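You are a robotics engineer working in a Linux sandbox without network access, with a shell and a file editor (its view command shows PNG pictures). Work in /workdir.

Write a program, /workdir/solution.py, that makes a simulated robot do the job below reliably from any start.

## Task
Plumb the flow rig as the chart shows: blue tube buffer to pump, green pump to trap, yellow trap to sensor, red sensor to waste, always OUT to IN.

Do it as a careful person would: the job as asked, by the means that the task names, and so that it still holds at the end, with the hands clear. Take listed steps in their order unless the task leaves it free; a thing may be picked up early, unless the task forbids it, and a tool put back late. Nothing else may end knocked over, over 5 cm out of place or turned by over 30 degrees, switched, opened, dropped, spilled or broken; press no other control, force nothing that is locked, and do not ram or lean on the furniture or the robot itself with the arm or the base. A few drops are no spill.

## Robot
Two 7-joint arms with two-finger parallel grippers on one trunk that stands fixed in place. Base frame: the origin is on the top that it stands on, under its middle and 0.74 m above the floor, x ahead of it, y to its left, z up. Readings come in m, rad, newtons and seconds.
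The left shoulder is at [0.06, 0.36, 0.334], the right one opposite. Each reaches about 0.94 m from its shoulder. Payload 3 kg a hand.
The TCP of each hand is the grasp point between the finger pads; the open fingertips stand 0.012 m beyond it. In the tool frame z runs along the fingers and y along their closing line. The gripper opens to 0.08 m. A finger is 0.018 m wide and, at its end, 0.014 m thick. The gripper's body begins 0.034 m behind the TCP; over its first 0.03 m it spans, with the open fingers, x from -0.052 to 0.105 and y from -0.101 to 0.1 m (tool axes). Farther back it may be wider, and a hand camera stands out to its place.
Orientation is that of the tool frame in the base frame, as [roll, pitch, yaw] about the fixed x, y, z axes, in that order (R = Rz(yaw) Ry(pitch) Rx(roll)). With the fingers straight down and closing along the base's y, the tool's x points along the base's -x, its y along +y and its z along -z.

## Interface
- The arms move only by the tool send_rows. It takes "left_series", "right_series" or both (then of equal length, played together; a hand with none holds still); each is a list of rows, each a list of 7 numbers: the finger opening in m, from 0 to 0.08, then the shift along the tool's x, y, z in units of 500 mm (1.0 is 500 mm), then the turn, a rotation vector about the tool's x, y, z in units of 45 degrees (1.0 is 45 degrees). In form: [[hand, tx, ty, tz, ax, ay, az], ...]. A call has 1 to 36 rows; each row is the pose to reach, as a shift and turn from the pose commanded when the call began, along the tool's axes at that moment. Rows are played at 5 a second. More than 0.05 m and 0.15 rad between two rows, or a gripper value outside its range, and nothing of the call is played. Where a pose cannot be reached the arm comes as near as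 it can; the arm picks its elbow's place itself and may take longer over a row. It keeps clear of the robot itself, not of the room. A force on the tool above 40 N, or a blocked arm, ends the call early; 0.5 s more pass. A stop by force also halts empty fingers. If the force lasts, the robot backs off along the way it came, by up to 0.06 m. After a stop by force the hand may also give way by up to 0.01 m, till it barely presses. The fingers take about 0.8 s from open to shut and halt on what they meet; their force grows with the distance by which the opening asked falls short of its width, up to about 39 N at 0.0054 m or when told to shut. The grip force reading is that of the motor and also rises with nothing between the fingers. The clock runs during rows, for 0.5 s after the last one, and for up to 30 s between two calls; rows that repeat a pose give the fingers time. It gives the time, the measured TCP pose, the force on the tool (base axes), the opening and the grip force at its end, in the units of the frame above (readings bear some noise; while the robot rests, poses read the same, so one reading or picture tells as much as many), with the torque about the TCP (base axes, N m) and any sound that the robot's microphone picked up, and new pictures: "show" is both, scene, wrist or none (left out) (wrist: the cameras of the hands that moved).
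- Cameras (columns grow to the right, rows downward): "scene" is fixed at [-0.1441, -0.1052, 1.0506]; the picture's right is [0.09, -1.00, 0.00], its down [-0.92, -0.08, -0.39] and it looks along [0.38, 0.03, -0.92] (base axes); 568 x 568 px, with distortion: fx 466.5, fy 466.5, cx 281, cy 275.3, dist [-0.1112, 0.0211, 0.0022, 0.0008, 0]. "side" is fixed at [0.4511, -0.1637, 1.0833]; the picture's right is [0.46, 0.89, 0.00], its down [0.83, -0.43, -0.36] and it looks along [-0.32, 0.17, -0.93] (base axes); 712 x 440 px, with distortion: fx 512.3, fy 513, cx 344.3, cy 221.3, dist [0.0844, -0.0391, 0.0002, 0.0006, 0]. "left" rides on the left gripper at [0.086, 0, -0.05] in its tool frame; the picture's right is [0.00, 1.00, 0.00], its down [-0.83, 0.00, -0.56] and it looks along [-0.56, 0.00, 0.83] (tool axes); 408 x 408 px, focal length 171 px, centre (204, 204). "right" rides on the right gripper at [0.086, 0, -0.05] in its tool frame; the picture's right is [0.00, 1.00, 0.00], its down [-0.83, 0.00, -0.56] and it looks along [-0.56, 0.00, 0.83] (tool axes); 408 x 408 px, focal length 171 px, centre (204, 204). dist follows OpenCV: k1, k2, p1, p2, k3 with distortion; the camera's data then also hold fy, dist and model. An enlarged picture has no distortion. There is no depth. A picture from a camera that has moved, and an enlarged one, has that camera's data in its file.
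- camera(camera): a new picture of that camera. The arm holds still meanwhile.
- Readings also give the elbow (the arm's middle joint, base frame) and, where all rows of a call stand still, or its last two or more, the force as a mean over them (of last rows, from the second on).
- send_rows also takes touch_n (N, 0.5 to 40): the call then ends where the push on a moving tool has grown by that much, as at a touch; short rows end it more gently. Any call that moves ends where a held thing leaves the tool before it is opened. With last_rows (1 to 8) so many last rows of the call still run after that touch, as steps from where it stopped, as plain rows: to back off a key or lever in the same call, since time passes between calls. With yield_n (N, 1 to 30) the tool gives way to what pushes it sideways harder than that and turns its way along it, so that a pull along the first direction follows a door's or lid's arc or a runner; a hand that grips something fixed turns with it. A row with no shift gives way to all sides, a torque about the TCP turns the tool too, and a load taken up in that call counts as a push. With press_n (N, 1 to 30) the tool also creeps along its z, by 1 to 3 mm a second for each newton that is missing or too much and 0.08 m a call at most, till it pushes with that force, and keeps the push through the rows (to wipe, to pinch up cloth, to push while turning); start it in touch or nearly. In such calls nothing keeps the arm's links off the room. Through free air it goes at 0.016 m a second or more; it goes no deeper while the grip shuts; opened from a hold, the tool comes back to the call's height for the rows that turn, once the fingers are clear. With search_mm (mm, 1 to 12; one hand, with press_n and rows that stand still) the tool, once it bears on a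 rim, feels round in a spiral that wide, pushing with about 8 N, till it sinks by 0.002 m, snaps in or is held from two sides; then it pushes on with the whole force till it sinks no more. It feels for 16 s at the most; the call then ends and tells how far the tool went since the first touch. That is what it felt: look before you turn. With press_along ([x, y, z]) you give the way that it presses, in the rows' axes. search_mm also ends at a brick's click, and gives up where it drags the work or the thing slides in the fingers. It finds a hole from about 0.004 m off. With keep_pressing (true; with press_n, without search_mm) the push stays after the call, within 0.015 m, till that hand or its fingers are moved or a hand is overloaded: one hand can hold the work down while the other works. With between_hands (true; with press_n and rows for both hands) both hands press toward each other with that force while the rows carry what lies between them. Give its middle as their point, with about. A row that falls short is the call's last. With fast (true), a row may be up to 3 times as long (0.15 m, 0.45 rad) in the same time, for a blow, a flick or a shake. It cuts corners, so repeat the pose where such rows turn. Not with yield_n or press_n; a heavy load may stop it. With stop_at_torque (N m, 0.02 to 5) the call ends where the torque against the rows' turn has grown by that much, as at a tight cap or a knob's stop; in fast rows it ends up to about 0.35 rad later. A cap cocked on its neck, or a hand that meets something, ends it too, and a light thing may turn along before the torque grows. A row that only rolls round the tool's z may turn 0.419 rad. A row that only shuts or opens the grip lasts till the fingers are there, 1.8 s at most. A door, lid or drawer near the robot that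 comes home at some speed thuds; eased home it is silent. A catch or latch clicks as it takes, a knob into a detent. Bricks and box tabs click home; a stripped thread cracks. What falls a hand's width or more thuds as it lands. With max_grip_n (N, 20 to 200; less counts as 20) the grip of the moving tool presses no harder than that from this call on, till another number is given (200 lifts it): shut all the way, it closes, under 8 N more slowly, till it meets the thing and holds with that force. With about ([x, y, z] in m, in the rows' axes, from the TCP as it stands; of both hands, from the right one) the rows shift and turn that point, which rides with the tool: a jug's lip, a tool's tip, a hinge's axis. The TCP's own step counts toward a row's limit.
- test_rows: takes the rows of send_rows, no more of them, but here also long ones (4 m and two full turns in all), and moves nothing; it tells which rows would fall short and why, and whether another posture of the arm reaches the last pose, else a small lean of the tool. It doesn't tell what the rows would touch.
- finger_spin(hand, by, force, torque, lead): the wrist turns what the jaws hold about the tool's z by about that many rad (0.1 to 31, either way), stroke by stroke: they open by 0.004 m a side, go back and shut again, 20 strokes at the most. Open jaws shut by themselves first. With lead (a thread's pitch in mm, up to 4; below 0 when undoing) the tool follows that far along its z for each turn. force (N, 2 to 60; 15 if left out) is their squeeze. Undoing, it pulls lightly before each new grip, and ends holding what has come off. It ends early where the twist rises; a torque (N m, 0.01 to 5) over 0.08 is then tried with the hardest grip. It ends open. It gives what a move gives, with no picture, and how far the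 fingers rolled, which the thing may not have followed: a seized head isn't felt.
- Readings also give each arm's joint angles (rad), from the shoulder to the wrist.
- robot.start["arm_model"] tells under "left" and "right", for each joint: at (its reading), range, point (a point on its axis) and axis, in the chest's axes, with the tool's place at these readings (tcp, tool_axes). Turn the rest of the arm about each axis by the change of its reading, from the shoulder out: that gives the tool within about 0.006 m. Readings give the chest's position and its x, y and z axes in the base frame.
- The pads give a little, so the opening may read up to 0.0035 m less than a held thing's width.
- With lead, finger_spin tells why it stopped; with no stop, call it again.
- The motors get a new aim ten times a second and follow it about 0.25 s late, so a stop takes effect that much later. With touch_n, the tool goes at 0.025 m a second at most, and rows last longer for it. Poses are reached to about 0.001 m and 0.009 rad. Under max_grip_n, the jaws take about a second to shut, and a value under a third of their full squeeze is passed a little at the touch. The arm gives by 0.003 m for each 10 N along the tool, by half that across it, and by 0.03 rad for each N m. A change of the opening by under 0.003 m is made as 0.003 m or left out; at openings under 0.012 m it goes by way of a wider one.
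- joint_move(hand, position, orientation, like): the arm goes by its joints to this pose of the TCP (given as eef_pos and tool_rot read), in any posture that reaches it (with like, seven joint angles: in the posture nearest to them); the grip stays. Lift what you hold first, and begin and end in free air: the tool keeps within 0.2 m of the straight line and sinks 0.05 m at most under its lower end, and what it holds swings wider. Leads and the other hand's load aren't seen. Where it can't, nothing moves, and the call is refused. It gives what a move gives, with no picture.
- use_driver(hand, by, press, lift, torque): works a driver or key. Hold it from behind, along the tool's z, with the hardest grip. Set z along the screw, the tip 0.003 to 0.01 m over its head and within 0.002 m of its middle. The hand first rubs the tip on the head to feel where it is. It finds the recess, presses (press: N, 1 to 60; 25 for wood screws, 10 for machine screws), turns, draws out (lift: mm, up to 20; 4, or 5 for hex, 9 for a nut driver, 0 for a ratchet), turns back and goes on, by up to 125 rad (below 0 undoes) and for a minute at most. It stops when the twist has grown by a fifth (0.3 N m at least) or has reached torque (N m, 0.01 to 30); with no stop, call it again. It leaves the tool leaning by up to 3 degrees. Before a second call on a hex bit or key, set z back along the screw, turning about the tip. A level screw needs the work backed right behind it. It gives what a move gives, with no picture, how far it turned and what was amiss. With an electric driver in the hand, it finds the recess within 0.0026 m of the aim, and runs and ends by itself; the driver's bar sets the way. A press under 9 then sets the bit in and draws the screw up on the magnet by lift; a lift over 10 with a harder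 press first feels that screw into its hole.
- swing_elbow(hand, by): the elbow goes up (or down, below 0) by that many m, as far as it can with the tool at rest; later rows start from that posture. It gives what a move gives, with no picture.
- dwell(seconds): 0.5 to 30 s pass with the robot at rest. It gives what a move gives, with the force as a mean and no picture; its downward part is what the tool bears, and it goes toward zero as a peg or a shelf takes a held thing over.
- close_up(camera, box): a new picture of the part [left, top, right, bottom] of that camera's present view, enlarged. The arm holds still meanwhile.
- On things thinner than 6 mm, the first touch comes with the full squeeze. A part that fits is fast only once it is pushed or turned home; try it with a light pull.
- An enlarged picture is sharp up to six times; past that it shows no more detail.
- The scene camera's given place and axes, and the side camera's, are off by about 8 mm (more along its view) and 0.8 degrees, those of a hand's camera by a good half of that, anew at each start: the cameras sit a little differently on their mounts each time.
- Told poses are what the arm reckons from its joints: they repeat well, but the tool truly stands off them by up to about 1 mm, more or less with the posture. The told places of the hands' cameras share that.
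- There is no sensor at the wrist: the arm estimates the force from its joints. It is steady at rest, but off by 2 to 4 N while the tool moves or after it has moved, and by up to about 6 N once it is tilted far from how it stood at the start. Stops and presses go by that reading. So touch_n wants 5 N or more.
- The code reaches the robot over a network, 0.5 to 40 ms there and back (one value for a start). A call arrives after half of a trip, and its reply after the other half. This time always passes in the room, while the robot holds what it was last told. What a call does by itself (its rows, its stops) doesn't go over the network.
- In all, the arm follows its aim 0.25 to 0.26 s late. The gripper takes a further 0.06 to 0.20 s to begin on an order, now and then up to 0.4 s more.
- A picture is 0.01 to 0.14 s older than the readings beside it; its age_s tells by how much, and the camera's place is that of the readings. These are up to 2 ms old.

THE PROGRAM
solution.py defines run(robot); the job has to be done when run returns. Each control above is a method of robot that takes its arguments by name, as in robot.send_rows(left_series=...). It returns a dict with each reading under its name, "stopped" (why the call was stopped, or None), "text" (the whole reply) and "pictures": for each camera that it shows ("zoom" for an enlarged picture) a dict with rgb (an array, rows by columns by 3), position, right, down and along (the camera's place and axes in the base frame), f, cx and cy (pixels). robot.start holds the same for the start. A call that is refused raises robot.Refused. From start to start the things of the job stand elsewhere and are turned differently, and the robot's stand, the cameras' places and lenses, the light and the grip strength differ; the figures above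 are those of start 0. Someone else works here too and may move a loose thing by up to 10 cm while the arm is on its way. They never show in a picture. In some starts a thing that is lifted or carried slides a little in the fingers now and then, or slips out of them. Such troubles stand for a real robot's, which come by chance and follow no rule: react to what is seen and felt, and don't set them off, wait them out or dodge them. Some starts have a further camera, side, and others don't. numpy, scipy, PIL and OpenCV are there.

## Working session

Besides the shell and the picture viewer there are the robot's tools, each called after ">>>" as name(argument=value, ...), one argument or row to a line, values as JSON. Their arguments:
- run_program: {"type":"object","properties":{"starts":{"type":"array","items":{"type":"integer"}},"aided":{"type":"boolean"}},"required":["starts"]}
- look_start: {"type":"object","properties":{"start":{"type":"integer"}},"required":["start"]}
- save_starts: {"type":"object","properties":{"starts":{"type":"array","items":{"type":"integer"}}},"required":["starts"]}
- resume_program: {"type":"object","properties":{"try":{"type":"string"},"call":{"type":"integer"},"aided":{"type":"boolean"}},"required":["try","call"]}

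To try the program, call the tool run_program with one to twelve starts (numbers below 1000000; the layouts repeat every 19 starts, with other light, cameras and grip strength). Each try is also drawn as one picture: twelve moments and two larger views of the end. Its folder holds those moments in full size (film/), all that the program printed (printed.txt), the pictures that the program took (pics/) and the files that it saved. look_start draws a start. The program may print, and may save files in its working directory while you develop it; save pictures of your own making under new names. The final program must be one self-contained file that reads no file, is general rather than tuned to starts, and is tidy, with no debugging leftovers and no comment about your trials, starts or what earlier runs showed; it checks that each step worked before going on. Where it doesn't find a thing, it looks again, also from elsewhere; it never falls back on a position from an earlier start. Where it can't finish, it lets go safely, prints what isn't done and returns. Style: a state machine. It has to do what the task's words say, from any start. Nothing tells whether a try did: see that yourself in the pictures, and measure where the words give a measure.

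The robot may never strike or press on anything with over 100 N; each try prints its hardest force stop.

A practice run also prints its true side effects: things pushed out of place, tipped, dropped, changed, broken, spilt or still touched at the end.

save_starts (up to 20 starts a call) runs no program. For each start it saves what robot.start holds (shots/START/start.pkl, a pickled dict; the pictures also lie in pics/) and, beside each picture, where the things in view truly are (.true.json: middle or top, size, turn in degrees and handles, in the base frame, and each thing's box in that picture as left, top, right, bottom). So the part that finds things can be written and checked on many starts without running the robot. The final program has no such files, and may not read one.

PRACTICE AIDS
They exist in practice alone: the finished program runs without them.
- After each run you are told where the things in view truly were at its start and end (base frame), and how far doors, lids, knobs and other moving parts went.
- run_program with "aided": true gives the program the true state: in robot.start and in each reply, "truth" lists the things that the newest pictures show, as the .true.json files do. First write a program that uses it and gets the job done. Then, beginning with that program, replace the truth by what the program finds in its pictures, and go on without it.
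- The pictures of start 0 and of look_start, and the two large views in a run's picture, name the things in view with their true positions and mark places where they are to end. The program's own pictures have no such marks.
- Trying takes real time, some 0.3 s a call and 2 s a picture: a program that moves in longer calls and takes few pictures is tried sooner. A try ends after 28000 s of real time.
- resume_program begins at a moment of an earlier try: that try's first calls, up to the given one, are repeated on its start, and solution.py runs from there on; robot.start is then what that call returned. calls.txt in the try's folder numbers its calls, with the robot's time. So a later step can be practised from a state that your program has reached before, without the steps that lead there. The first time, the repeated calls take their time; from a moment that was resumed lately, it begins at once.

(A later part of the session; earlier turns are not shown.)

>>> run_program(
  starts=[49,50,52,53,54,55],
  aided=true,
)

```text
start 49: the program ran to its end; ended at 1206 s after 1068 calls; force stops 0; side effects: none; picture: runs/028_start49/film.png
truly, at the start (base frame, m): yellow tube middle [0.096, 0.152, 0.005]; yellow connector middle [0.165, 0.233, 0.007], turned -54.0 degrees; yellow connector middle [0.194, 0.194, 0.007], turned -53.0 degrees; red tube middle [0.105, 0.141, 0.005]; red connector middle [0.204, 0.102, 0.007], turned -126.0 degrees; red connector middle [0.174, 0.059, 0.007], turned -125.0 degrees; blue tube middle [0.058, -0.087, 0.004]; blue connector middle [0.14, -0.018, 0.007], turned -63.0 degrees; blue connector middle [0.162, -0.063, 0.007], turned -63.0 degrees; green tube middle [0.14, -0.117, 0.003]; green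 connector middle [0.246, -0.13, 0.007], turned -110.0 degrees; green connector middle [0.229, -0.177, 0.007], turned -110.0 degrees; plumbing chart middle [0.508, -0.004, 0.133], turned -91.0 degrees
truly, at the end (base frame, m): yellow tube middle [0.189, 0.022, 0.024]; yellow connector middle [0.269, 0.086, 0.047], turned -90.0 degrees; yellow connector middle [0.269, -0.086, 0.047], turned -91.0 degrees; red tube middle [0.169, -0.18, 0.024]; red connector middle [0.269, -0.138, 0.047], turned -90.0 degrees; red connector middle [0.269, -0.224, 0.047], turned -90.0 degrees; blue tube middle [0.183, 0.112, 0.023]; blue connector middle [0.269, 0.224, 0.047], turned -89.0 degrees; blue connector middle [0.268, 0.026, 0.046], turned -88.0 degrees; green tube middle [0.184, 0.043, 0.035]; green connector middle [0.269, 0.138, 0.048], turned -89.0 degrees; green connector middle [0.268, -0.026, 0.047], turned -89.0 degrees
lay_out: the tube is caught
lay_out: the tube is caught
seek: the hand doesn't come up
seek: the hand doesn't come up
seek: the hand doesn't come up
seek: the hand doesn't come up
seek: the hand doesn't come up
seek: the hand doesn't come up
seek: the hand doesn't come up
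seek: the hand doesn't come up
inspect: the hand doesn't come up
All four tubes are plugged in.
0:svtLvtP 1:svtP 2:svtP 3:svtLsvtPsvtPI 4:svtL!svtL!svsvtLsvtLsvtLsvtLsvtLsvtLsvtLsvtLsvtLsvtLs!s!s!s!s!s!s!s!svtsvtsvtLssvtPI!IRI 5:svtLsvtLsvtP 6:svtLsvtP 7:svtLsvtLsvtP

start 50: the program ran to its end; ended at 1156 s after 1007 calls; force stops 1, the hardest at 40 N; side effects: none; picture: runs/028_start50/film.png
truly, at the start (base frame, m): yellow tube middle [0.109, 0.169, 0.003]; yellow connector middle [0.215, 0.185, 0.007], turned -95.0 degrees; yellow connector middle [0.21, 0.135, 0.007], turned -95.0 degrees; red tube middle [0.14, 0.003, 0.003]; red connector middle [0.217, 0.077, 0.007], turned -60.0 degrees; red connector middle [0.242, 0.033, 0.007], turned -60.0 degrees; blue tube middle [0.079, -0.122, 0.003]; blue connector middle [0.154, -0.046, 0.007], turned -58.0 degrees; blue connector middle [0.18, -0.088, 0.007], turned -58.0 degrees; green tube middle [0.135, -0.218, 0.003]; green connector middle [0.24, -0.234, 0.007], turned -112.0 degrees; green connector middle [0.221, -0.28, 0.007], turned -112.0 degrees; plumbing chart middle [0.514, 0.0, 0.133], turned -87.0 degrees
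truly, at the end (base frame, m): yellow tube middle [0.189, 0.028, 0.037]; yellow connector middle [0.269, 0.086, 0.047], turned -90.0 degrees; yellow connector middle [0.268, -0.085, 0.047], turned -93.0 degrees; red tube middle [0.176, -0.183, 0.039]; red connector middle [0.269, -0.138, 0.047], turned 90.0 degrees; red connector middle [0.269, -0.224, 0.047], turned 90.0 degrees; blue tube middle [0.183, 0.119, 0.029]; blue connector middle [0.269, 0.224, 0.047], turned -90.0 degrees; blue connector middle [0.268, 0.026, 0.047], turned -91.0 degrees; green tube middle [0.18, 0.079, 0.037]; green connector middle [0.269, 0.138, 0.047], turned -90.0 degrees; green connector middle [0.268, -0.025, 0.047], turned -93.0 degrees
seek: the hand doesn't come up
seek: the hand doesn't come up
seek: the hand doesn't come up
seek: the hand doesn't come up
seek: the hand doesn't come up
seek: the hand doesn't come up
seek: the hand doesn't come up
seek: the hand doesn't come up
seek: the hand doesn't come up
seek: the hand doesn't come up
seek: the hand doesn't come up
seek: the hand doesn't come up
seek: the hand doesn't come up
seek: the hand doesn't come up
seek: the hand doesn't come up
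seek: the hand doesn't come up
seek: the hand doesn't come up
lay_out: the tube is caught
reseat: stopped in row 3 (right hand): the force on the tool passed its limit at 40 N (the readings are from after the stop); the commanded pose is now the measured one
All four tubes are plugged in.
0:svtLvtPR!I 1:svsvtPsvtL!svsvtsvtLsIsvtP 2:s!s!s!s!s!s!s!s!s!s!s!s!s!s!s!s!s!svtP 3:svtPsvtLvtP 4:svtLsvtLvtPIR 5:svtLsvsvtP 6:svtLsvtLvtPLsvtP 7:svtLsvtLsvtLsvtLsvtP

start 52: the program ran to its end; ended at 1225 s after 1192 calls; force stops 0; side effects: none; picture: runs/028_start52/film.png
truly, at the start (base frame, m): yellow tube middle [0.08, 0.19, 0.004]; yellow connector middle [0.175, 0.243, 0.007], turned -72.0 degrees; yellow connector middle [0.182, 0.199, 0.007], turned -70.0 degrees; red tube middle [0.123, 0.137, 0.004]; red connector middle [0.222, 0.161, 0.007], turned -95.0 degrees; red connector middle [0.23, 0.109, 0.007], turned -91.0 degrees; blue tube middle [0.067, -0.118, 0.003]; blue connector middle [0.151, -0.053, 0.007], turned -66.0 degrees; blue connector middle [0.172, -0.099, 0.007], turned -66.0 degrees; green tube middle [0.137, -0.152, 0.003]; green connector middle [0.239, -0.11, 0.007], turned -95.0 degrees; green connector middle [0.235, -0.16, 0.007], turned -95.0 degrees; plumbing chart middle [0.507, -0.003, 0.133], turned -91.0 degrees
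truly, at the end (base frame, m): yellow tube middle [0.195, 0.005, 0.036]; yellow connector middle [0.269, -0.086, 0.047], turned -90.0 degrees; yellow connector middle [0.269, 0.086, 0.047], turned -89.0 degrees; red tube middle [0.179, -0.199, 0.037]; red connector middle [0.269, -0.138, 0.047], turned 91.0 degrees; red connector middle [0.269, -0.224, 0.047], turned 90.0 degrees; blue tube middle [0.182, 0.121, 0.026]; blue connector middle [0.269, 0.224, 0.047], turned -90.0 degrees; blue connector middle [0.269, 0.026, 0.047], turned -90.0 degrees; green tube middle [0.19, 0.059, 0.034]; green connector middle [0.269, -0.026, 0.047], turned 90.0 degrees; green connector middle [0.269, 0.138, 0.047], turned 91.0 degrees
seek: the hand doesn't come up
seek: the hand doesn't come up
seek: the hand doesn't come up
seek: the hand doesn't come up
seek: the hand doesn't come up
seek: the hand doesn't come up
seek: the hand doesn't come up
seek: the hand doesn't come up
seek: the hand doesn't come up
seek: the hand doesn't come up
seek: the hand doesn't come up
lay_out: the tube is caught
lay_out: the tube is caught
lay_out: the tube is caught
seek: the hand doesn't come up
seek: the hand doesn't come up
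seek: the hand doesn't come up
seek: the hand doesn't come up
seek: the hand doesn't come up
hover: stopped in row 20 (right hand): the arm was blocked (arm near the robot's body); the commanded pose is now the measured one
All four tubes are plugged in.
0:svtLvtP 1:svsvtP 2:s!s!s!s!s!s!s!s!s!s!s!svtLsvtPs!s!s!s!s!sv!svtP 3:svtPsvtLsvtP 4:svtLsvtLsvtLvsvtP 5:svtLsvtLsvtLsvtP 6:svsvtsvtsvtPI 7:svtLsvtL!svtL!svtL!sIsvtLsvtLsvtP

start 53: the program ran to its end; ended at 893 s after 969 calls; force stops 0; side effects: none; picture: runs/028_start53/film.png
truly, at the start (base frame, m): yellow tube middle [0.134, 0.146, 0.005]; yellow connector middle [0.229, 0.199, 0.007], turned -73.0 degrees; yellow connector middle [0.238, 0.149, 0.007], turned -74.0 degrees; red tube middle [0.099, 0.075, 0.004]; red connector middle [0.2, 0.053, 0.007], turned -118.0 degrees; red connector middle [0.185, 0.009, 0.007], turned -115.0 degrees; blue tube middle [0.121, -0.09, 0.003]; blue connector middle [0.228, -0.082, 0.007], turned -99.0 degrees; blue connector middle [0.22, -0.131, 0.007], turned -99.0 degrees; green tube middle [0.009, -0.2, 0.003]; green connector middle [0.097, -0.139, 0.007], turned -69.0 degrees; green connector middle [0.114, -0.186, 0.007], turned -69.0 degrees; plumbing chart middle [0.526, 0.012, 0.133], turned -89.0 degrees
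truly, at the end (base frame, m): yellow tube middle [0.208, 0.0, 0.037]; yellow connector middle [0.269, 0.085, 0.047], turned -88.0 degrees; yellow connector middle [0.269, -0.086, 0.047], turned -90.0 degrees; red tube middle [0.167, -0.118, 0.024]; red connector middle [0.197, 0.023, 0.02], turned -6.0 degrees; red connector middle [0.267, -0.224, 0.047], turned -99.0 degrees; blue tube middle [0.192, 0.094, 0.046]; blue connector middle [0.268, 0.223, 0.047], turned -86.0 degrees; blue connector middle [0.268, 0.026, 0.047], turned -88.0 degrees; green tube middle [0.203, 0.011, 0.029]; green connector middle [0.268, 0.137, 0.047], turned -86.0 degrees; green connector middle [0.269, -0.026, 0.047], turned -90.0 degrees
Not done: red tube in SENSOR OUT
0:svtP 1:svtLsvtLvtP 2:svtP 3:svtLvtP 4:svtLsvtLsvtLvtP 5:svtP 6:svtLsvsvsvsvsvsvsvsvsvsvsvsvsvsvsvssvsvsvsvsvsvsvsvsvsvsvsvsvsvsvsvsI 7:svtLvtP

start 54: the program ran to its end; ended at 772 s after 685 calls; force stops 0; side effects: none; picture: runs/028_start54/film.png
truly, at the start (base frame, m): yellow tube middle [0.077, 0.197, 0.004]; yellow connector middle [0.174, 0.243, 0.007], turned -77.0 degrees; yellow connector middle [0.181, 0.2, 0.007], turned -75.0 degrees; red tube middle [0.144, 0.163, 0.003]; red connector middle [0.25, 0.175, 0.007], turned -96.0 degrees; red connector middle [0.244, 0.126, 0.007], turned -97.0 degrees; blue tube middle [0.117, 0.069, 0.003]; blue connector middle [0.223, 0.057, 0.007], turned -110.0 degrees; blue connector middle [0.206, 0.01, 0.007], turned -110.0 degrees; green tube middle [0.137, -0.192, 0.003]; green connector middle [0.243, -0.196, 0.007], turned -106.0 degrees; green connector middle [0.23, -0.244, 0.007], turned -106.0 degrees; plumbing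 chart middle [0.517, 0.011, 0.133], turned -86.0 degrees
truly, at the end (base frame, m): yellow tube middle [0.175, 0.002, 0.03]; yellow connector middle [0.269, -0.086, 0.047], turned 90.0 degrees; yellow connector middle [0.269, 0.086, 0.047], turned 90.0 degrees; red tube middle [0.17, -0.19, 0.025]; red connector middle [0.269, -0.138, 0.047], turned -90.0 degrees; red connector middle [0.269, -0.224, 0.047], turned -90.0 degrees; blue tube middle [0.18, 0.125, 0.024]; blue connector middle [0.269, 0.224, 0.047], turned -89.0 degrees; blue connector middle [0.269, 0.026, 0.046], turned -90.0 degrees; green tube middle [0.175, 0.053, 0.026]; green connector middle [0.269, 0.138, 0.047], turned -90.0 degrees; green connector middle [0.269, -0.026, 0.047], turned -90.0 degrees
seek: the hand doesn't come up
seek: the hand doesn't come up
seek: the hand doesn't come up
seek: the hand doesn't come up
seek: the hand doesn't come up
seek: the hand doesn't come up
seek: the hand doesn't come up
seek: the hand doesn't come up
seek: the hand doesn't come up
seek: the hand doesn't come up
All four tubes are plugged in.
0:svtP 1:svtPRI 2:s!s!s!s!s!s!s!s!s!s!svtP 3:svtP 4:svtLsvtP 5:svtLsvsvtsvtLsvtP 6:svtsvtsvtLsvtLsvtPI 7:svtsvtLsvtLvtP

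start 55: the program ran to its end; ended at 907 s after 747 calls; force stops 2, the hardest at 49 N; side effects: none; picture: runs/028_start55/film.png
truly, at the start (base frame, m): yellow tube middle [0.062, 0.147, 0.003]; yellow connector middle [0.135, 0.224, 0.007], turned -57.0 degrees; yellow connector middle [0.162, 0.182, 0.007], turned -57.0 degrees; red tube middle [0.156, 0.076, 0.003]; red connector middle [0.262, 0.062, 0.007], turned -111.0 degrees; red connector middle [0.244, 0.015, 0.007], turned -111.0 degrees; blue tube middle [0.154, -0.076, 0.003]; blue connector middle [0.25, -0.03, 0.007], turned -78.0 degrees; blue connector middle [0.26, -0.079, 0.007], turned -78.0 degrees; green tube middle [0.076, -0.188, 0.003]; green connector middle [0.162, -0.125, 0.007], turned -67.0 degrees; green connector middle [0.181, -0.171, 0.007], turned -67.0 degrees; plumbing chart middle [0.512, -0.054, 0.133], turned -90.0 degrees
truly, at the end (base frame, m): yellow tube middle [0.175, -0.002, 0.028]; yellow connector middle [0.269, 0.086, 0.047], turned -89.0 degrees; yellow connector middle [0.269, -0.086, 0.047], turned -89.0 degrees; red tube middle [0.169, -0.181, 0.025]; red connector middle [0.269, -0.138, 0.047], turned -90.0 degrees; red connector middle [0.269, -0.224, 0.047], turned -90.0 degrees; blue tube middle [0.18, 0.124, 0.025]; blue connector middle [0.269, 0.224, 0.047], turned -89.0 degrees; blue connector middle [0.269, 0.026, 0.047], turned -90.0 degrees; green tube middle [0.175, 0.055, 0.025]; green connector middle [0.269, 0.138, 0.047], turned -90.0 degrees; green connector middle [0.269, -0.026, 0.047], turned -90.0 degrees
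press: stopped in row 1 (right hand): the arm was blocked (arm near the robot's body); the commanded pose is now the measured one
hover: the hand doesn't get over the connector
press: stopped in row 2 (right hand): the force on the tool passed its limit at 40 N (the readings are from after the stop); the commanded pose is now the measured one
All four tubes are plugged in.
0:svtP! 1:svtLsvtsvtLsvsvtLvtLsvtLsvtP 2:svtP 3:svtPPLsvtP 4:sv!svsvtLvtP! 5:svtLsvtP 6:svtLsvtPI 7:svtLsvtLsvtP
```

```bash
cd /workdir; cat dev/sh.py; grep -n "doesn't come up" runs/028_start54/dev.txt | head -3; L=$(grep -n "doesn't come up" runs/028_start54/dev.txt | head -1 | cut -d: -f1); sed -n "$((L-14)),$((L+22))p" runs/028_start54/dev.txt | cut -c1-290;  L=$(grep -n "doesn't come up" runs/028_start54/dev.txt | tail -1 | cut -d: -f1); sed -n "$((L-4)),$((L+14))p" runs/028_start54/dev.txt | cut -c1-290
```

```text
import sys,re
f=f'runs/{sys.argv[1]}/dev.txt'; a=int(sys.argv[2]); b=int(sys.argv[3]); mode=sys.argv[4] if len(sys.argv)>4 else ''
n=0;st=''
for l in open(f):
    l=l.rstrip(); m=re.match(r'\s+#(\d+)',l)
    if m: n=int(m[1])
    if l and not l.startswith(" "): st=l.split()[0]
    if not a<=n<=b: continue
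    if 'cpu' in l or l.startswith(('CHOOSE_','HOVER','SURVEY')): continue
    if m and 'view' in l and st not in('AIM','SEEK','HOVER'): continue
    if m and 'view' not in l and st in('SEEK','SURVEY','INSPECT','FIND_THE_RIG') and 'short' not in l and 'stopped' not in l and 'heard' not in l and 'f' not in mode: continue
    if 'test no' in l and 't' not in mode: continue
    l=re.sub(r' +',' ',l).replace('hand out of reach, approached as far as the arm can','SHORT').replace('the commanded pose is now the measured one','').replace(' tube in','').replace("(the readings are from after the stop)",'').replace('send ','').replace("['touch_n']",'T').replace("['press_n']",'P').replace('tool went since the first touch','went')
    l=re.sub(r'(stops so far|hardest press)[^|]*','',l); l=re.sub(r' ey \S+','',l); l=l if 'q' in mode else re.sub(r' q \[[^]]*\]','',l)
    print(l[:250])
161:  SETBACK the hand doesn't come up
171:  SETBACK the hand doesn't come up
181:  SETBACK the hand doesn't come up
    #127 view 27
      held (array([ 2.3, -0.8, -2.9]), 4) true (array([ 1.1, -0.7, -3.4]), 3)
    #129 157.4 send l  p [0.2456 0.1378 0.0582] [ 0.2 22.2 -0.2] F [-1.1, -1.7, 1.3] w 0.0112 q [ 1.7  0.3 -0.3  3.   0.9 -0.4  0.5] ey 0.1899 
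PRESS green tube in TRAP IN left
    #130 163.8 send l ['press_n'] p [0.2689 0.1383 0.0592] [-0.2 13.2  0.7] F [-1.5, -0.1, 2.3] w 0.0112 q [ 1.7  0.2 -0.4  3.   0.9 -0.2  0.3] ey 0.217 the left tool went since the first touch: [0.0144, 0.0001, 0.001] | heard: snap | stopped in row 3 (left hand): it sank and bears again, 
    #131 164.9 send l  p [0.2689 0.1383 0.0592] [-0.2 13.2  0.7] F [0.2, 0.9, 1.5] w 0.0223 q [ 1.7  0.2 -0.4  3.   0.9 -0.2  0.3] ey 0.217 
    #132 166.5 send l  p [0.2635 0.1378 0.0825] [-0.2 13.2  0.7] F [-1.1, -0.2, 2.4] w 0.0223 q [ 2.5  0.3 -1.2  3.   1.1  0.   0.2] ey 0.2329 
CHOOSE_PORT green tube in TRAP IN left
SEEK green tube in PUMP OUT left
      test no: row 1, 2 (row 1: joint 1 at its end (1 is at the shoulder); short by 0.01 m and 0.0 rad; another postu
      test no: row 1, 2, 3 (row 1: joint 1 at its end (1 is at the shoulder); short by 0.01 m and 0.0 rad; another po
      test no: row 1, 2 (row 1: joint 1 at its end (1 is at the shoulder); short by 0.01 m and 0.0 rad; another postu
    #136 167.5 send l  p [0.2635 0.1379 0.1003] [-0.1 13.2  0.6] F [0.2, 3.1, 1.4] w 0.0799 q [ 2.9  0.5 -1.5  3.   1.2  0.3  0.1] ey 0.2391 left hand out of reach, approached as far as the arm can: row 1 (row 1: joint 1 at its end (1 is at the shoulder); short by 0.01 m and 0.0 rad)
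    #137 168.4 send l  p [0.2644 0.1373 0.1003] [-0.1 13.1  0.1] F [-1.0, 1.1, 1.2] w 0.0799 q [ 2.8  0.5 -1.5  3.   1.3  0.2  0.1] ey 0.2402 left hand out of reach, approached as far as the arm can: row 2 (row 2: joint 1 at its end (1 is at the shoulder); short by 0.021 m and 0.07 rad)
  SETBACK the hand doesn't come up
RECOVER green tube in PUMP OUT left
    #138 169.3 send l  p [0.2645 0.1371 0.1004] [-0.1 13.2  0.2] F [-0.8, 1.2, 1.6] w 0.0799 q [ 2.8  0.5 -1.5  3.   1.3  0.2  0.1] ey 0.2391 
    #139 170.1 send l  p [0.2645 0.1371 0.1004] [-0.1 13.2  0.2] F [-0.8, 1.2, 1.4] w 0.0799 q [ 2.8  0.5 -1.5  3.   1.3  0.2  0.1] ey 0.2391 left hand out of reach, approached as far as the arm can: row 1 (row 1: joint 1 at its end (1 is at the shoulder); short by 0.01 m and 0.0 rad)
SEEK green tube in PUMP OUT left
      test no: row 1, 2 (row 1: joint 1 at its end (1 is at the shoulder); short by 0.01 m and 0.0 rad; another postu
      test no: row 1, 2, 3 (row 1: joint 1 at its end (1 is at the shoulder); short by 0.01 m and 0.0 rad; another po
      test no: row 1, 2 (row 1: joint 1 at its end (1 is at the shoulder); short by 0.01 m and 0.0 rad; another postu
    #143 170.9 send l  p [0.2645 0.1371 0.1004] [-0.1 13.2  0.2] F [-0.8, 1.1, 1.6] w 0.0799 q [ 2.8  0.5 -1.5  3.   1.3  0.2  0.1] ey 0.2391 left hand out of reach, approached as far as the arm can: row 1 (row 1: joint 1 at its end (1 is at the shoulder); short by 0.01 m and 0.0 rad)
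    #144 171.8 send l  p [0.2644 0.1358 0.1014] [-0.1 13.2  0.2] F [-2.0, 0.3, 1.1] w 0.0799 q [ 2.9  0.5 -1.5  3.   1.3  0.3  0.1] ey 0.2391 left hand out of reach, approached as far as the arm can: row 2 (row 2: joint 1 at its end (1 is at the shoulder); short by 0.021 m and 0.07 rad)
  SETBACK the hand doesn't come up
RECOVER green tube in PUMP OUT left
    #145 172.7 send l  p [0.2644 0.1358 0.1014] [-0.1 13.2  0.2] F [-2.1, 0.4, 1.0] w 0.0799 q [ 2.9  0.5 -1.5  3.   1.3  0.3  0.1] ey 0.24 
    #146 173.5 send l  p [0.2644 0.1358 0.1014] [-0.1 13.2  0.2] F [-2.2, 0.3, 1.1] w 0.0799 q [ 2.9  0.5 -1.5  3.   1.3  0.3  0.1] ey 0.24 left hand out of reach, approached as far as the arm can: row 1 (row 1: joint 1 at its end (1 is at the shoulder); short by 0.01 m and 0.0 rad)
SEEK green tube in PUMP OUT left
      test no: row 1, 2 (row 1: joint 1 at its end (1 is at the shoulder); short by 0.009 m and 0.0 rad; another post
      test no: row 1, 2, 3 (row 1: joint 1 at its end (1 is at the shoulder); short by 0.009 m and 0.0 rad; another p
      test no: row 1, 2 (row 1: joint 1 at its end (1 is at the shoulder); short by 0.009 m and 0.0 rad; another post
    #150 174.3 send l  p [0.2639 0.1351 0.1014] [-0.  13.2 -0.6] F [-2.2, 0.5, 1.8] w 0.0799 q [ 2.9  0.5 -1.5  3.   1.3  0.3  0.1] ey 0.237 left hand out of reach, approached as far as the arm can: row 1 (row 1: joint 1 at its end (1 is at the shoulder); short by 0.009 m and 0.0 rad)
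    #151 175.2 send l  p [0.2645 0.1346 0.1012] [ 0.1 13.2 -0.5] F [-1.4, 1.1, 1.2] w 0.0799 q [ 2.9  0.5 -1.5  3.   1.3  0.3  0.1] ey 0.2388 left hand out of reach, approached as far as the arm can: row 2 (row 2: joint 1 at its end (1 is at the shoulder); short by 0.021 m and 0.07 rad)
  SETBACK the hand doesn't come up
RECOVER green tube in PUMP OUT left
    #152 176.1 send l  p [0.2645 0.1345 0.1012] [-0.  13.2 -0.5] F [-1.4, 1.1, 1.2] w 0.0799 q [ 2.9  0.5 -1.5  3.   1.3  0.3  0.1] ey 0.2388 
      test no: row 1, 2, 3 (row 1: joint 1 at its end (1 is at the shoulder); short by 0.003 m and 0.0 rad; another p
      test no: row 1, 2 (row 1: joint 1 at its end (1 is at the shoulder); short by 0.003 m and 0.0 rad; another post
    #199 198.1 send l  p [0.2676 0.1235 0.1064] [ 0.3 13.1 -3.2] F [-2.2, 1.5, 1.3] w 0.0799 q [ 2.9  0.5 -1.5  3.   1.4  0.3  0. ] ey 0.239 left hand out of reach, approached as far as the arm can: row 1 (row 1: joint 1 at its end (1 is at the shoulder); short by 0.003 m and 0.0 rad)
    #200 199.0 send l  p [0.2676 0.1219 0.1075] [ 0.3 13.1 -3.2] F [-1.9, 2.0, 1.4] w 0.0799 q [ 2.9  0.5 -1.5  3.   1.3  0.3  0. ] ey 0.2409 left hand out of reach, approached as far as the arm can: row 2 (row 2: joint 1 at its end (1 is at the shoulder); short by 0.022 m and 0.07 rad)
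  SETBACK the hand doesn't come up
RECOVER green tube in PUMP OUT left
    #201 199.9 send l  p [0.2675 0.1219 0.1074] [ 0.3 13.1 -3.2] F [-1.8, 2.0, 1.4] w 0.0799 q [ 2.9  0.5 -1.5  3.   1.3  0.3  0. ] ey 0.2409 
    #202 200.6 send l  p [0.2676 0.122  0.1074] [ 0.3 13.1 -3.2] F [-1.8, 2.1, 1.3] w 0.0799 q [ 2.9  0.5 -1.5  3.   1.3  0.3  0. ] ey 0.2409 left hand out of reach, approached as far as the arm can: row 1 (row 1: joint 1 at its end (1 is at the shoulder); short by 0.01 m and 0.0 rad)
SEEK green tube in PUMP OUT left
      test no: row 2 (row 2: joint 1 at its end (1 is at the shoulder); short by 0.23 m and 0.244 rad; another postur
      test no: row 3 (row 3: joint 1 at its end (1 is at the shoulder); short by 0.143 m and 0.105 rad; another postu
    #206 203.8 send l  p [ 0.2494 -0.0195  0.2902] [-0.2  0.2  0. ] F [-1.8, 1.0, 0.6] w 0.0799 q [ 2.9  1.1 -2.   2.4  1.   1.4  0.4] ey 0.2121 
    #207 207.8 join l  p [ 0.2499 -0.0202  0.29  ] [0.  0.1 0. ] F [1.2, 0.2, 1.5] w 0.0799 q [ 1.2 -0.3 -0.1  2.5 -0.   0.9  1.1] ey 0.3819 
    #209 209.3 send l  p [ 0.2597 -0.      0.2402] [ -0.  -20.1  -0.2] F [1.1, 1.1, 1.6] w 0.0799 q [ 1.2 -0.2 -0.2  2.5  0.3  1.   0.8] ey 0.3441 
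    #210 view 28
  target [ 0.1938 -0.0634  0.0064]
SURVEY green tube in PUMP OUT left
    #212 211.1 send l  p [ 0.2591 -0.0634  0.179 ] [ -0.2 -19.9  -0.1] F [0.1, 0.2, 2.2] w 0.0799 q [ 1.2  0.1 -0.2  2.4  0.4  0.9  0.8] ey 0.26 
    #213 view 29
```

```bash
cd /workdir && for s in 49 50 52 53 54 55; do echo "== $s"; python3 dev/sum.py 028_start$s | sed "s/ !the hand doesn't come up \[RECOVER\]/^/g" | awk '{k=$2; if ($0 !~ /G\(/ && k==p && n++>1) ; else print; if (k!=p) n=0; p=k}' | cut -c1-230; done
```

```text
== 49

#40 b:BUFFO r v11 c(162,-62,7 h27 p-3 q93) c(140,-17,6 h26 p0 q93) G(y26 t-15 s-7 $1.8) w11.7 L(212,30,18 y0 t-5)
#62 b:BUFFO r v15 c(220,30,6 h-2 p0 q93) c(192,-67,6 h-25 p0 q92) G(y-2 t26 s-7 $0.5 plug) w11.5 aim19 P <snap@84>
#92 b:PUMPI r v21 c(188,-3,6 h-63 p0 q90) G(y-43 t13 s-7 $0.8 plug) w11.8 aim25 P <snap@119>
#127 g:TRAPI r v27 c(246,-130,6 h-21 p0 q92) c(229,-176,6 h-22 p0 q92) G(y-21 t26 s-11 $0.3 plug) w11.5 aim31 L(214,150,17 y-0 t26)
#167 g:TRAPI r v33 c(228,147,7 h12 p-4 q94) G(y12 t13 s-7 $0.0 plug) w11.8 aim37 P <snap@191>
#196 g:PUMPO r v39 c(191,-38,6 h-54 p0 q89) G(y-34 t18 s-7 $0.8 plug) w11.8 aim43 P <snap@220>
#228 y:SENSI r v45 c(167,234,6 h36 p0 q93) c(195,194,6 h35 p0 q76) G(y31 t-15 s-152 $6.1) w2.5 L(109,-60,39 y-0 t-25)
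#268 y:SENSI l v50 c(118,132,6 h74 p0 q93) c(130,76,10 h87 p-8 q89) G(y42 t-28 s-84 $5.9) w2.7 L(122,-119,17 y-0 t-28)
#296 y:SENSI l v55 c(191,-74,6 h36 p0 q92) G(y36 t7 s-7 $0.0 plug) w11.5 aim59 P <snap@320>
#325 y:TRAPO l v61 c(116,89,6 h71 p0 q93) G(y41 t-15 s-16 $9.2) touch w11.5 L(148,-11,28 y24 t-15) !the tube is caught [RECOVER]
#354 y:TRAPO l v66 c(168,5,11 h49 p4 q87) G(y49 t-0 s-1 $2.8 side5,6) w11.7 L(182,-70,29 y29 t-2) !the tube is caught [RECOVER]
#387 y:TRAPO l v71 c(169,-15,6 h56 p0 q92)
#403 y:TRAPO r v75 c(169,-15,6 h56 p0 q91) G(y63 t-15 s-133 $6.5) w2.4 L(122,-47,41 y30 t-25)
#433 y:TRAPO r v80 c(225,32,6 h42 p0 q82) G(y41 t-28 s-146 $6.3) w1.9 L(144,-50,21 y30 t-28)
#460 y:TRAPO r v85 c(260,34,6 h41 p0 q82) G(y23 t-15 s-159 $6.3) w2.5 L(147,-48,40 y30 t-25)
#487 y:TRAPO r v90 c(268,36,6 h40 p0 q83) G(y19 t-15 s-158 $6.4 side-8,-3) w2.5 L(146,-93,40 y30 t-25)
#514 y:TRAPO r v95 c(264,-2,6 h36 p0 q89) G(y21 t-0 s-142 $5.9) w2.5 L(136,-8,38 y45 t-10)
#541 y:TRAPO r v100 c(265,34,7 h20 p-3 q86) G(y36 t-28 s-163 $6.3) w2.1 L(137,-52,40 y45 t-37)
#568 y:TRAPO r v105 c(261,40,6 h38 p0 q82) G(y25 t-15 s-157 $6.3) w2.7 L(137,-81,39 y45 t-25)
#595 y:TRAPO r v110 c(252,16,6 h34 p0 q84) G(y30 t-15 s-146 $6.0) w2.9 L(151,7,40 y45 t-25)
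#625 y:TRAPO r v115 c(265,17,6 h-27 p0 q83) G(y20 t-0 s-100 $5.3) w2.9 L(136,41,36 y30 t-10)
#652 y:TRAPO r v120 c(231,64,6 h28 p0 q89) G(y-2 t18 s-1 $4.2 side8,6) w11.8 L(204,-45,16 y-0 t18)^^^^^^^^
#739 y:TRAPO r v125 c(225,-24,10 h-12 p-22 q80) G(y-12 t7 s-11 $2.3 plug side-13,-22) w0.0
#763 y:TRAPO l v130 c(242,-3,11 h4 p-30 q83) G(y4 t7 s-16 $7.1 side-32,-2) w3.0
#783 y:TRAPO l v135 c(245,-0,11 h2 p-29 q76) G(y-38 t13 s-44 $9.3) w2.9 L(162,-150,16 y-0 t13)
#810 r:WASTI l v140 c(238,129,8 h38 p10 q78) c(226,138,9 h-109 p12 q75) G(y66 t-28 s-170 $8.1 side-6,-15) w2.1 L(121,-165,21 y1 t-28)
#838 r:WASTI l v145 c(173,-0,7 h-128 p3 q76) c(151,-13,7 h95 p-5 q69) G(y69 t-28 s-86 $6.0) w2.5 L(134,-181,19 y-0 t-28)
#865 r:WASTI l v150 c(231,-171,6 h-4 p0 q92) G(y-4 t26 s-7 $0.1 plug) w11.5 aim154 P <snap@889>
#894 r:SENSO l v156 c(175,11,6 h59 p0 q73) G(y49 t-0 s-54 $5.2) w2.4 L(152,-150,14 y-0 t-0)
#921 r:SENSO l v161 c(208,-122,9 h37 p-13 q91) G(y37 t7 s-11 $0.3 plug) w11.5 aim165 P <snap@945>
#953 y:TRAPO l v167 c(228,-103,7 h-7 p-3 q91) G(y-7 t18 s-11 $1.8 plug side-17,-4) w11.4 <pop@972> aim171 P <snap@977> [INSPECT]^ [INSPECT]
#1010 g:TRAPI r v177 c(254,142,9 h11 p12 q92) G(y1 t30 s-11 $1.0 plug) w11.5 aim181 P <snap@1035> [INSPECT] [RESEAT] [INSPECT] [FINISH]
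== 50

#40 b:BUFFO r v11 c(154,-46,6 h31 p0 q92) c(180,-89,6 h31 p0 q92) G(y31 t-0 s-7 $2.7) w11.6 L(214,-30,18 y0 t-0)
#62 b:BUFFO r v15 c(221,-31,7 h-2 p-4 q92) c(207,-92,6 h-10 p0 q92) G(y-2 t22 s-7 $0.2 plug) w11.6 aim19 P <snap@84>
#92 b:PUMPI r v21 c(152,21,6 h-71 p0 q92)
#108 b:PUMPI l v25 c(151,20,6 h-71 p0 q92) G(y-71 t22 s-7 $0.8 plug) w11.9 aim29 P <snap@135>
#143 g:TRAPI l v31 c(222,-281,6 h-23 p0 q92) c(240,-235,6 h-22 p0 q91) G(y-12 t13 s-11 $1.7 plug) w11.6 aim35 P <snap@173>^^^^^^^^^^^^^^^^^
#302 g:PUMPO l v37 c(187,-66,6 h-63 p0 q92) G(y-63 t22 s-7 $0.8 plug) w11.9 aim41 P <snap@326>
#338 y:SENSI r v43 c(216,184,6 h-6 p0 q93) c(211,135,6 h-6 p0 q83) G(y-3 t-28 s-136 $5.9) w2.4 L(105,-61,21 y0 t-28)
#365 y:SENSI r v48 c(176,103,7 h57 p-3 q84) c(199,42,10 h51 p0 q80) G(y31 t22 s-7 $4.2 plug side-20,2) moved[3.0, 2.7]q0.92
#384 y:SENSI r v53 c(176,104,8 h56 p-8 q84) c(199,42,10 h50 p-1 q79) G(y40 t26 s-7 $3.9 plug side-6,-5) w11.9 aim57 P <snap@408>
#418 y:TRAPO r v59 c(196,119,6 h50 p0 q91) G(y49 t-0 s-75 $6.2 side-19,6) touch w2.7 L(133,60,35 y0 t-10)
#445 y:TRAPO r v64 c(219,68,6 h8 p0 q90) G(y8 t13 s-7 $6.6 plug) touch w11.6 L(198,30,19 y-0 t13)
#469 y:TRAPO r <pop@471> v68 c(235,37,6 h-9 p0 q93) G(y1 t13 s-7 $6.4 plug) w12.2 aim72 P <snap@501> [INSPECT]
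#518 b:PUMPI r v78 c(126,18,7 h-156 p-4 q78) G(y22 t13 s-69 $10.2 side4,-11) w2.7 L(150,158,31 y156 t21) !the tube is caught [RECOVER]
#553 b:PUMPI r v83 c(200,127,15 h30 p-45 q85) G(y10 t-15 s-7 $2.4 plug side-26,-35) moved[0.1, 1.1]q0.36
#569 b:PUMPI r v88 c(199,127,15 h30 p-45 q85) G(y20 t-15 s-11 $2.2 plug side-22,-34) moved[-0.2, 1.1]q0.31 w0.0 <pop@588>
#589 b:PUMPI r v93 c(208,172,6 h79 p0 q93) G(y24 t13 s-94 $5.2) w2.7 L(115,150,34 y0 t3) [INSPECT]
#625 b:PUMPI r v101 c(163,211,10 h52 p14 q82) G(y62 t30 s-7 $2.0 plug side3,-20) w11.9 aim105 P <snap@649>
#657 g:TRAPI r v107 c(126,122,6 h49 p0 q90) G(y49 t-28 s-7 $2.4 side-5,4) w11.9 L(197,135,19 y-1 t-18)
#681 g:TRAPI r v111 c(210,126,8 h15 p-6 q93) G(y15 t13 s-7 $0.2 plug side2,-6) w11.9 aim115 P <snap@705>
#714 r:WASTI l v117 c(263,80,6 h-13 p0 q91) c(264,106,6 h32 p0 q85) G(y-25 t-28 s-168 $7.0 side-12,-8) w2.7 L(119,-165,22 y0 t-28)
#741 r:WASTI l v122 c(202,-28,10 h77 p3 q75) c(222,-31,6 h35 p0 q70) G(y35 t13 s-28 $5.1) w3.4 L(192,44,16 y-0 t13)
#772 r:WASTI l v127 c(218,46,38 h27 p13 q90) c(224,26,8 h-38 p-6 q69) G(y-10 t-28 s-133 $5.8) w2.0 L(120,-135,22 y0 t-28)
#799 r:WASTI l v132 c(249,-104,6 h-2 p0 q92) c(234,-69,6 h51 p0 q87) G(y13 t13 s-61 $4.6) w3.4 L(159,-150,15 y-0 t13)
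#826 r:WASTI l v137 c(217,-163,6 h-19 p0 q92) c(210,-124,6 h44 p0 q91) G(y-19 t26 s-7 $0.2 plug) w11.9 aim141 P <snap@850>
#858 r:SENSO l v143 c(194,-146,9 h98 p-13 q91) G(y41 t-0 s-42 $5.5) w3.1 L(163,-166,14 y0 t0)
#885 r:SENSO l v148 c(201,-129,8 h75 p-10 q92) G(y35 t7 s-1 $3.9) w11.6 L(202,-134,17 y-0 t17)
#909 r:SENSO l v152 c(210,-127,8 h52 p-11 q91) G(y22 t18 s-7 $1.4 plug) w11.2 aim156 P aim157 None L(198,-119,40 y1 t23)
#949 r:SENSO l v159 c(222,-117,10 h23 p15 q92) G(y13 t26 s-7 $0.3 plug) w11.9 aim163 P <snap@973> [RESEAT] [RESEAT] !the force on the tool passed its [RECOVER] [INSPECT] [FINISH]
== 52

#40 b:BUFFO r v11 c(152,-53,6 h23 p0 q93) c(172,-99,6 h23 p0 q92) G(y23 t-0 s-7 $1.7) w11.8 L(214,46,14 y-0 t0)
#62 b:BUFFO r v15 c(221,45,6 h1 p0 q93) G(y1 t26 s-7 $0.5 plug) w11.7 aim19 P <snap@84>
#92 b:PUMPI r v21 c(185,9,6 h-66 p0 q93)
#120 b:PUMPI l v25 c(184,8,6 h-66 p0 q93) G(y-56 t18 s-7 $0.6 plug) w11.9 aim29 P <snap@145>
#153 g:TRAPI l v31 c(236,-160,6 h-5 p0 q93) c(240,-110,6 h-4 p0 q93) G(y-4 t18 s-7 $0.0 plug) w11.7 aim35 P <snap@177>^^^^^^^^^^^
#264 g:PUMPO l v37 c(222,-70,6 h-66 p0 q92) G(y-38 t13 s-68 $4.8) touch w3.0 L(156,-30,35 y0 t3)
#291 g:PUMPO l v42 c(183,-83,6 h-77 p0 q92) G(y-57 t18 s-7 $0.9 plug) w11.8 aim46 P <snap@315>
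#327 y:SENSI r v48 c(176,244,6 h18 p0 q94) c(183,200,6 h20 p0 q83) G(y-13 t-28 s-156 $6.5) w2.9 L(106,-59,21 y-0 t-28)
#358 y:SENSI l v53 c(126,88,8 h94 p-9 q93) c(95,134,7 h83 p-3 q91) G(y-67 t-15 s5 $8.7) w11.8 L(208,-89,16 y-165 t-18)
#401 y:SENSI l v58 c(143,19,10 h117 p-12 q91) c(183,-10,6 h175 p0 q89) G(y31 t13 s-91 $5.7 side-4,-9) w2.7 L(120,-157,34 y-15 t3)
#428 y:SENSI l v63 c(176,-149,6 h49 p0 q92) G(y19 t7 s-7 $0.8 plug) w11.7 aim67 P <snap@452>
#457 y:TRAPO l v69 c(132,23,11 h105 p-8 q90) G(y-14 t-28 s-175 $6.5) w2.3 L(159,-94,19 y-45 t-28)
#484 y:TRAPO l v74 c(113,33,8 h125 p-6 q90) G(y9 t-28 s-174 $6.4) w2.1 L(152,-68,41 y45 t-38)
#513 y:TRAPO l v79 c(96,76,8 h120 p-8 q91) G(y-20 t-28 s5 $6.6) w11.8 L(211,-135,19 y180 t-26)
#537 y:TRAPO l v83 c(205,-125,12 h-10 p11 q89)
#620 y:TRAPO r v87 c(205,-125,11 h-3 p-27 q90) G(y-3 t-15 s-7 $0.1 plug) w11.7 aim91 P <snap@644>
#649 r:WASTI r v93 c(230,176,6 h72 p0 q94) c(95,178,7 h99 p-3 q92) G(y99 t18 s-7 $3.0) w11.7 L(213,-1,17 y-0 t21)
#685 r:WASTI l v98 c(238,11,8 h-28 p-9 q90) G(y52 t-15 s-138 $8.5) w3.4 L(130,58,28 y52 t-15) !the tube is caught [RECOVER]
#716 r:WASTI l v103 c(224,142,8 h73 p-5 q88) c(248,26,8 h-19 p-12 q77) G(y57 t-15 s-139 $7.5) w3.2 L(128,39,28 y52 t-15) !the tube is caught [RECOVER]
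#747 r:WASTI l v108 c(223,127,7 h70 p-4 q86) c(252,22,8 h-8 p-10 q80) G(y70 t-28 s-166 $7.9) w3.2 L <pop@767> <pop@769>(116,-131,28 y12 t-28) !the tube is caught [RECOVER] [INSPECT]
#791 g:TRAPI l v118 c(161,43,6 h106 p0 q90) c(267,-37,6 h45 p0 q89) G(y26 t13 s-80 $8.6 side1,-20) w3.2 L(128,-135,36 y-1 t3)
#818 g:TRAPI l v123 c(205,-126,6 h19 p0 q94) G(y19 t13 s-7 $0.0 plug) w11.7 aim127 P <snap@842>^^^^^
#891 g:PUMPO r v129 c(89,198,7 h137 p-4 q92) G(y107 t26 s-7 $2.5 plug) !the arm was blocked (arm near th [RECOVER]
#908 g:PUMPO r v133 c(90,198,7 h137 p-4 q91) G(y107 t26 s-7 $2.4 plug) w11.7 aim137 P <snap@932>
#944 r:WASTI l v139 c(255,14,7 h-26 p-3 q78) G(y38 t-15 s-162 $6.5) touch w2.7 L(122,-151,21 y0 t-15)
#971 r:WASTI l v144 c(229,-47,36 h55 p-13 q91) c(145,16,6 h91 p0 q89) G(y27 t13 s-56 $4.8) w3.1 L(164,-135,16 y0 t13)
#998 r:WASTI l v149 c(220,-133,8 h-1 p-7 q94) G(y-1 t18 s-7 $0.0 plug) w11.6 aim153 P <snap@1022>
#1027 r:SENSO l v155 c(144,19,6 h91 p0 q91)
#1046 r:SENSO r v159 c(144,20,6 h91 p0 q90) G(y101 t26 s-7 $3.0 plug side-29,-6) w35.7
#1101 r:SENSO r v164 c(144,20,6 h91 p0 q89) G(y91 t-15 s5 $4.4) w0.0
#1148 r:SENSO r v169 c(164,-62,6 h83 p0 q89) G(y53 t7 s-7 $1.0 plug) w11.7 aim173 P <snap@1175> [INSPECT] [FINISH]
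== 53

#40 b:BUFFO r v11 c(220,-131,6 h-10 p0 q93) c(228,-81,6 h-10 p0 q93) G(y-10 t26 s-7 $0.1 plug) w11.8 aim15 P <snap@62>
#70 b:PUMPI r v17 c(176,-7,7 h-66 p-5 q92) G(y84 t30 s5 $6.0) w12.0 L(145,150,17 y-180 t25)
#104 b:PUMPI r v22 c(155,145,6 h-47 p0 q91) G(y-47 t-15 s-7 $1.9) w12.0 L(199,105,16 y0 t-16)
#128 b:PUMPI r v26 c(213,99,7 h-33 p-4 q91) G(y-33 t13 s-7 $0.1 plug) w12.0 aim30 P <snap@153>
#161 g:TRAPI r v32 c(114,-185,8 h26 p9 q91) c(96,-138,9 h24 p11 q90) G(y24 t-28 s-7 $1.8) w11.8 L(182,-29,18 y0 t-29)
#185 g:TRAPI r v36 c(190,-29,6 h2 p0 q94) G(y2 t13 s-7 $0.1 plug) touch w12.0 aim40 P <snap@209>
#214 g:PUMPO r v42 c(158,-70,6 h-72 p0 q93) G(y-52 t13 s-7 $1.7 plug) w12.0 aim46 P <snap@238>
#246 y:SENSI r v48 c(229,200,6 h16 p0 q94) c(240,150,7 h17 p-4 q85) G(y17 t18 s-11 $8.7 plug side-7,23) w11.8 aim52 P <snap@270>
#278 y:TRAPO r v54 c(270,204,8 h54 p-10 q88) G(y42 t13 s-123 $5.6) w2.9 L(146,-49,35 y30 t3)
#306 y:TRAPO r v59 c(183,134,11 h99 p-30 q93) G(y-51 t-0 s-7 $5.2) w11.8 L(184,128,28 y-51 t-0)
#432 y:TRAPO r v64 c(179,131,11 h118 p-27 q91) G(y108 t-28 s5 $5.3) w12.0 L(208,60,16 y-0 t-1)
#456 y:TRAPO r v68 c(230,74,10 h28 p-23 q90) G(y8 t7 s-7 $1.7 plug side1,-6) w11.5 aim72 P <snap@480>
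#492 r:WASTI l v74 c(174,-43,8 h-91 p8 q91) c(258,5,7 h-37 p3 q87) G(y-71 t22 s5 $4.9 side-23,-8) w11.8 L(226,-135,18 y-0 t14)
#516 r:WASTI l v78 c(170,-110,8 h-60 p-11 q91) G(y-60 t13 s-7 $0.6 plug) w11.8 aim82 P <snap@540>
#545 r:SENSO l v84 c(264,19,7 h3 p4 q80) G(y-46 t13 s-190 $9.4) w2.7 L(151,-204,35 y-135 t23)
#575 r:SENSO l v89
#587 r:SENSO l v93
== 54

#40 b:BUFFO r v11 c(224,58,6 h-20 p0 q93) c(207,11,6 h-20 p0 q93) G(y-20 t26 s-7 $0.2 plug) w11.5 aim15 P <snap@62>
#70 b:PUMPI r v17 c(205,27,6 h-56 p0 q91) G(y-36 t18 s-7 $0.5 plug) w11.5 aim21 P <snap@94>
#106 g:TRAPI l v23 c(231,-244,6 h-16 p0 q90) c(244,-196,6 h-16 p0 q90) G(y-16 t22 s-7 $0.0 plug) w11.5 aim27 P <snap@130>^^^^^^^^^^
#210 g:PUMPO l v29 c(194,-65,6 h-61 p0 q91) G(y-21 t13 s-7 $1.8 plug) w11.9 aim33 P <snap@234>
#243 y:SENSI r v35 c(176,243,6 h13 p0 q94) c(182,200,8 h17 p-6 q82) G(y-12 t-28 s-149 $6.9) w2.5 L(105,-61,16 y0 t-28)
#270 y:SENSI r v40
#282 y:SENSI r v44 c(228,160,8 h-9 p-8 q88) c(232,109,9 h-4 p-15 q80) G(y-13 t-15 s-154 $6.1) w0.0
#302 y:SENSI r v49 c(229,160,8 h-7 p-8 q90) c(233,108,9 h-3 p-16 q88) G(y-3 t-15 s-115 $5.7) w2.9 L(106,90,15 y-0 t-15)
#329 y:SENSI r v54 c(219,84,7 h-6 p-5 q92) c(220,148,7 h8 p-3 q89) G(y-6 t13 s-7 $3.3 plug) w11.5 aim58 P <snap@353>
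#361 y:TRAPO r v60 c(206,146,7 h42 p-3 q89) G(y44 t-0 s-44 $5.1 side-12,13) w2.2 L(188,74,17 y-0 t-0)
#388 y:TRAPO r v65 c(219,90,9 h37 p-14 q91) G(y7 t13 s-7 $0.7 plug) w11.5 aim69 P <snap@412>
#424 r:WASTI l v71 c(244,126,6 h-3 p0 q92) c(248,174,6 h-1 p0 q88) G(y-6 t-28 s-140 $5.9) w1.4
#444 r:WASTI l v76 c(244,126,6 h-3 p0 q92) c(248,174,6 h-1 p0 q88) G(y-14 t-28 s-157 $6.5) w2.2 L(120,-165,22 y0 t-28)
#471 r:WASTI l v81 c(150,-11,9 h81 p-12 q92) c(109,27,6 h89 p0 q90) G(y51 t-15 s-7 $5.2) w11.5 L(211,-120,15 y0 t-4)
#495 r:WASTI l v85 c(224,-119,6 h6 p0 q93) G(y6 t26 s-7 $0.1 plug) w11.5 aim89 P <snap@519>
#527 r:SENSO l v91 c(111,-11,7 h93 p3 q88) G(y54 t-28 s-87 $6.2) w0.0
#549 r:SENSO l v96 c(113,-16,7 h96 p4 q88) G(y56 t-15 s-16 $6.3 side-4,-7) w51.1
#568 r:SENSO l v101 c(113,-16,7 h96 p4 q87) G(y44 t-28 s-117 $6.5) w2.2 L(130,-165,21 y0 t-28)
#595 r:SENSO l v106 c(250,-130,6 h28 p0 q90) G(y-2 t30 s-11 $3.0) w11.5 L(196,-135,22 y0 t20)
#625 r:SENSO l v111 c(222,-117,6 h42 p0 q89) G(y12 t26 s-7 $0.8 plug) w11.5 aim115 P <snap@649> [INSPECT] [RESEAT] [INSPECT] [FINISH]
== 55

#40 b:BUFFO r v11 c(250,-30,6 h12 p0 q92) c(261,-79,6 h12 p0 q91) G(y12 t26 s-7 $0.1 plug) w11.8 aim15 P <snap@63> !the arm was blocked (arm near th [RECOVER]
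#74 b:PUMPI r v17 c(226,4,7 h-54 p-4 q89) G(y-39 t-28 s-135 $5.9) w3.2 L(133,177,19 y-15 t-28)
#101 b:PUMPI r v22 c(226,78,7 h-47 p-5 q88) G(y-17 t7 s-7 $7.7 plug side8,-2) touch w0.0
#121 b:PUMPI r v27 c(223,79,7 h-40 p-3 q88) G(y-22 t-15 s-53 $6.9 side-7,3) w3.2 L(151,45,17 y0 t-15)
#148 b:PUMPI r v32 c(169,34,7 h-55 p-4 q89)
#164 b:PUMPI l v36 c(169,33,7 h-54 p-4 q89) G(y-44 t-28 s-16 $2.6) w12.0 L(204,30,15 y0 t-15)
#188 b:PUMPI l v40 c(223,24,7 h-40 p-3 q87) G(y-37 t13 s-58 $4.6) w2.8 L(177,45,30 y-15 t3)
#220 b:PUMPI l v45 c(220,25,7 h-43 p-3 q88) G(y-36 t13 s-55 $4.5) w2.8 L(175,64,29 y-36 t13)
#287 b:PUMPI l v50 c(217,33,11 h-40 p-2 q90) G(y-30 t22 s-7 $0.4 plug) w12.0 aim54 P <snap@313>
#321 g:TRAPI l v56 c(162,-126,6 h23 p0 q94) c(182,-172,6 h23 p0 q93) G(y13 t7 s-11 $0.5 plug) w11.6 aim60 P aim61 P aim62 L(206,-30,18 y-0 t-5)
#373 g:TRAPI r v64 c(199,-31,6 h-7 p0 q92) c(192,-78,6 h-10 p0 q92) G(y-7 t13 s-7 $0.0 plug) w11.6 aim68 P <snap@397>
#402 g:PUMPO r v70 c(191,-54,6 h-58 p0 q88) G(y-28 t18 s-7 $1.1 plug) w12.0 aim74 P <snap@426>
#434 y:SENSI r v76 c(136,225,6 h33 p0 q94) c(160,177,7 h31 p-3 q74) G(y32 t-0 s-70 $4.9) w3.0 L(139,-60,33 y-0 t-10)
#461 y:SENSI r v81 c(208,-67,6 h4 p0 q93) G(y4 t13 s-7 $0.0 plug) w11.8 aim85 P <snap@485>
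#497 y:TRAPO l v87 c(100,100,8 h74 p5 q92) G(y64 t-0 s5 $4.8) !the hand doesn't get over the co [RECOVER]
#520 y:TRAPO l v91 c(100,100,9 h74 p4 q92)
#536 y:TRAPO r v95 c(99,102,7 h73 p4 q88) G(y73 t-15 s-1 $4.5) w12.0 L(203,75,18 y-0 t-9)
#560 y:TRAPO r v99 c(201,86,11 h52 p-17 q91) G(y42 t7 s-11 $0.6 plug) w11.6 aim103 P <snap@585> !the force on the tool passed its [RECOVER]
#599 r:WASTI l v105 c(264,108,6 h-5 p0 q90) c(265,47,6 h-1 p0 q84) G(y-21 t-28 s-166 $6.7) w2.2 L(120,-165,21 y0 t-28)
#626 r:WASTI l v110 c(248,-66,6 h45 p0 q89) c(204,-5,6 h52 p0 q83) G(y25 t13 s-66 $5.0) w3.0 L(154,-150,20 y0 t13)
#653 r:WASTI l v115 c(221,-152,6 h-1 p0 q92) G(y-1 t26 s-7 $0.1 plug) w11.6 aim119 P <snap@677>
#682 r:SENSO l v121 c(196,-34,6 h55 p0 q92) G(y52 t-0 s-49 $4.8) w2.8 L(156,-135,15 y0 t-0)
#709 r:SENSO l v126 c(204,-110,7 h38 p-4 q91) G(y38 t7 s-7 $0.1 plug) w11.6 aim130 P <snap@733> [INSPECT] [FINISH]
```

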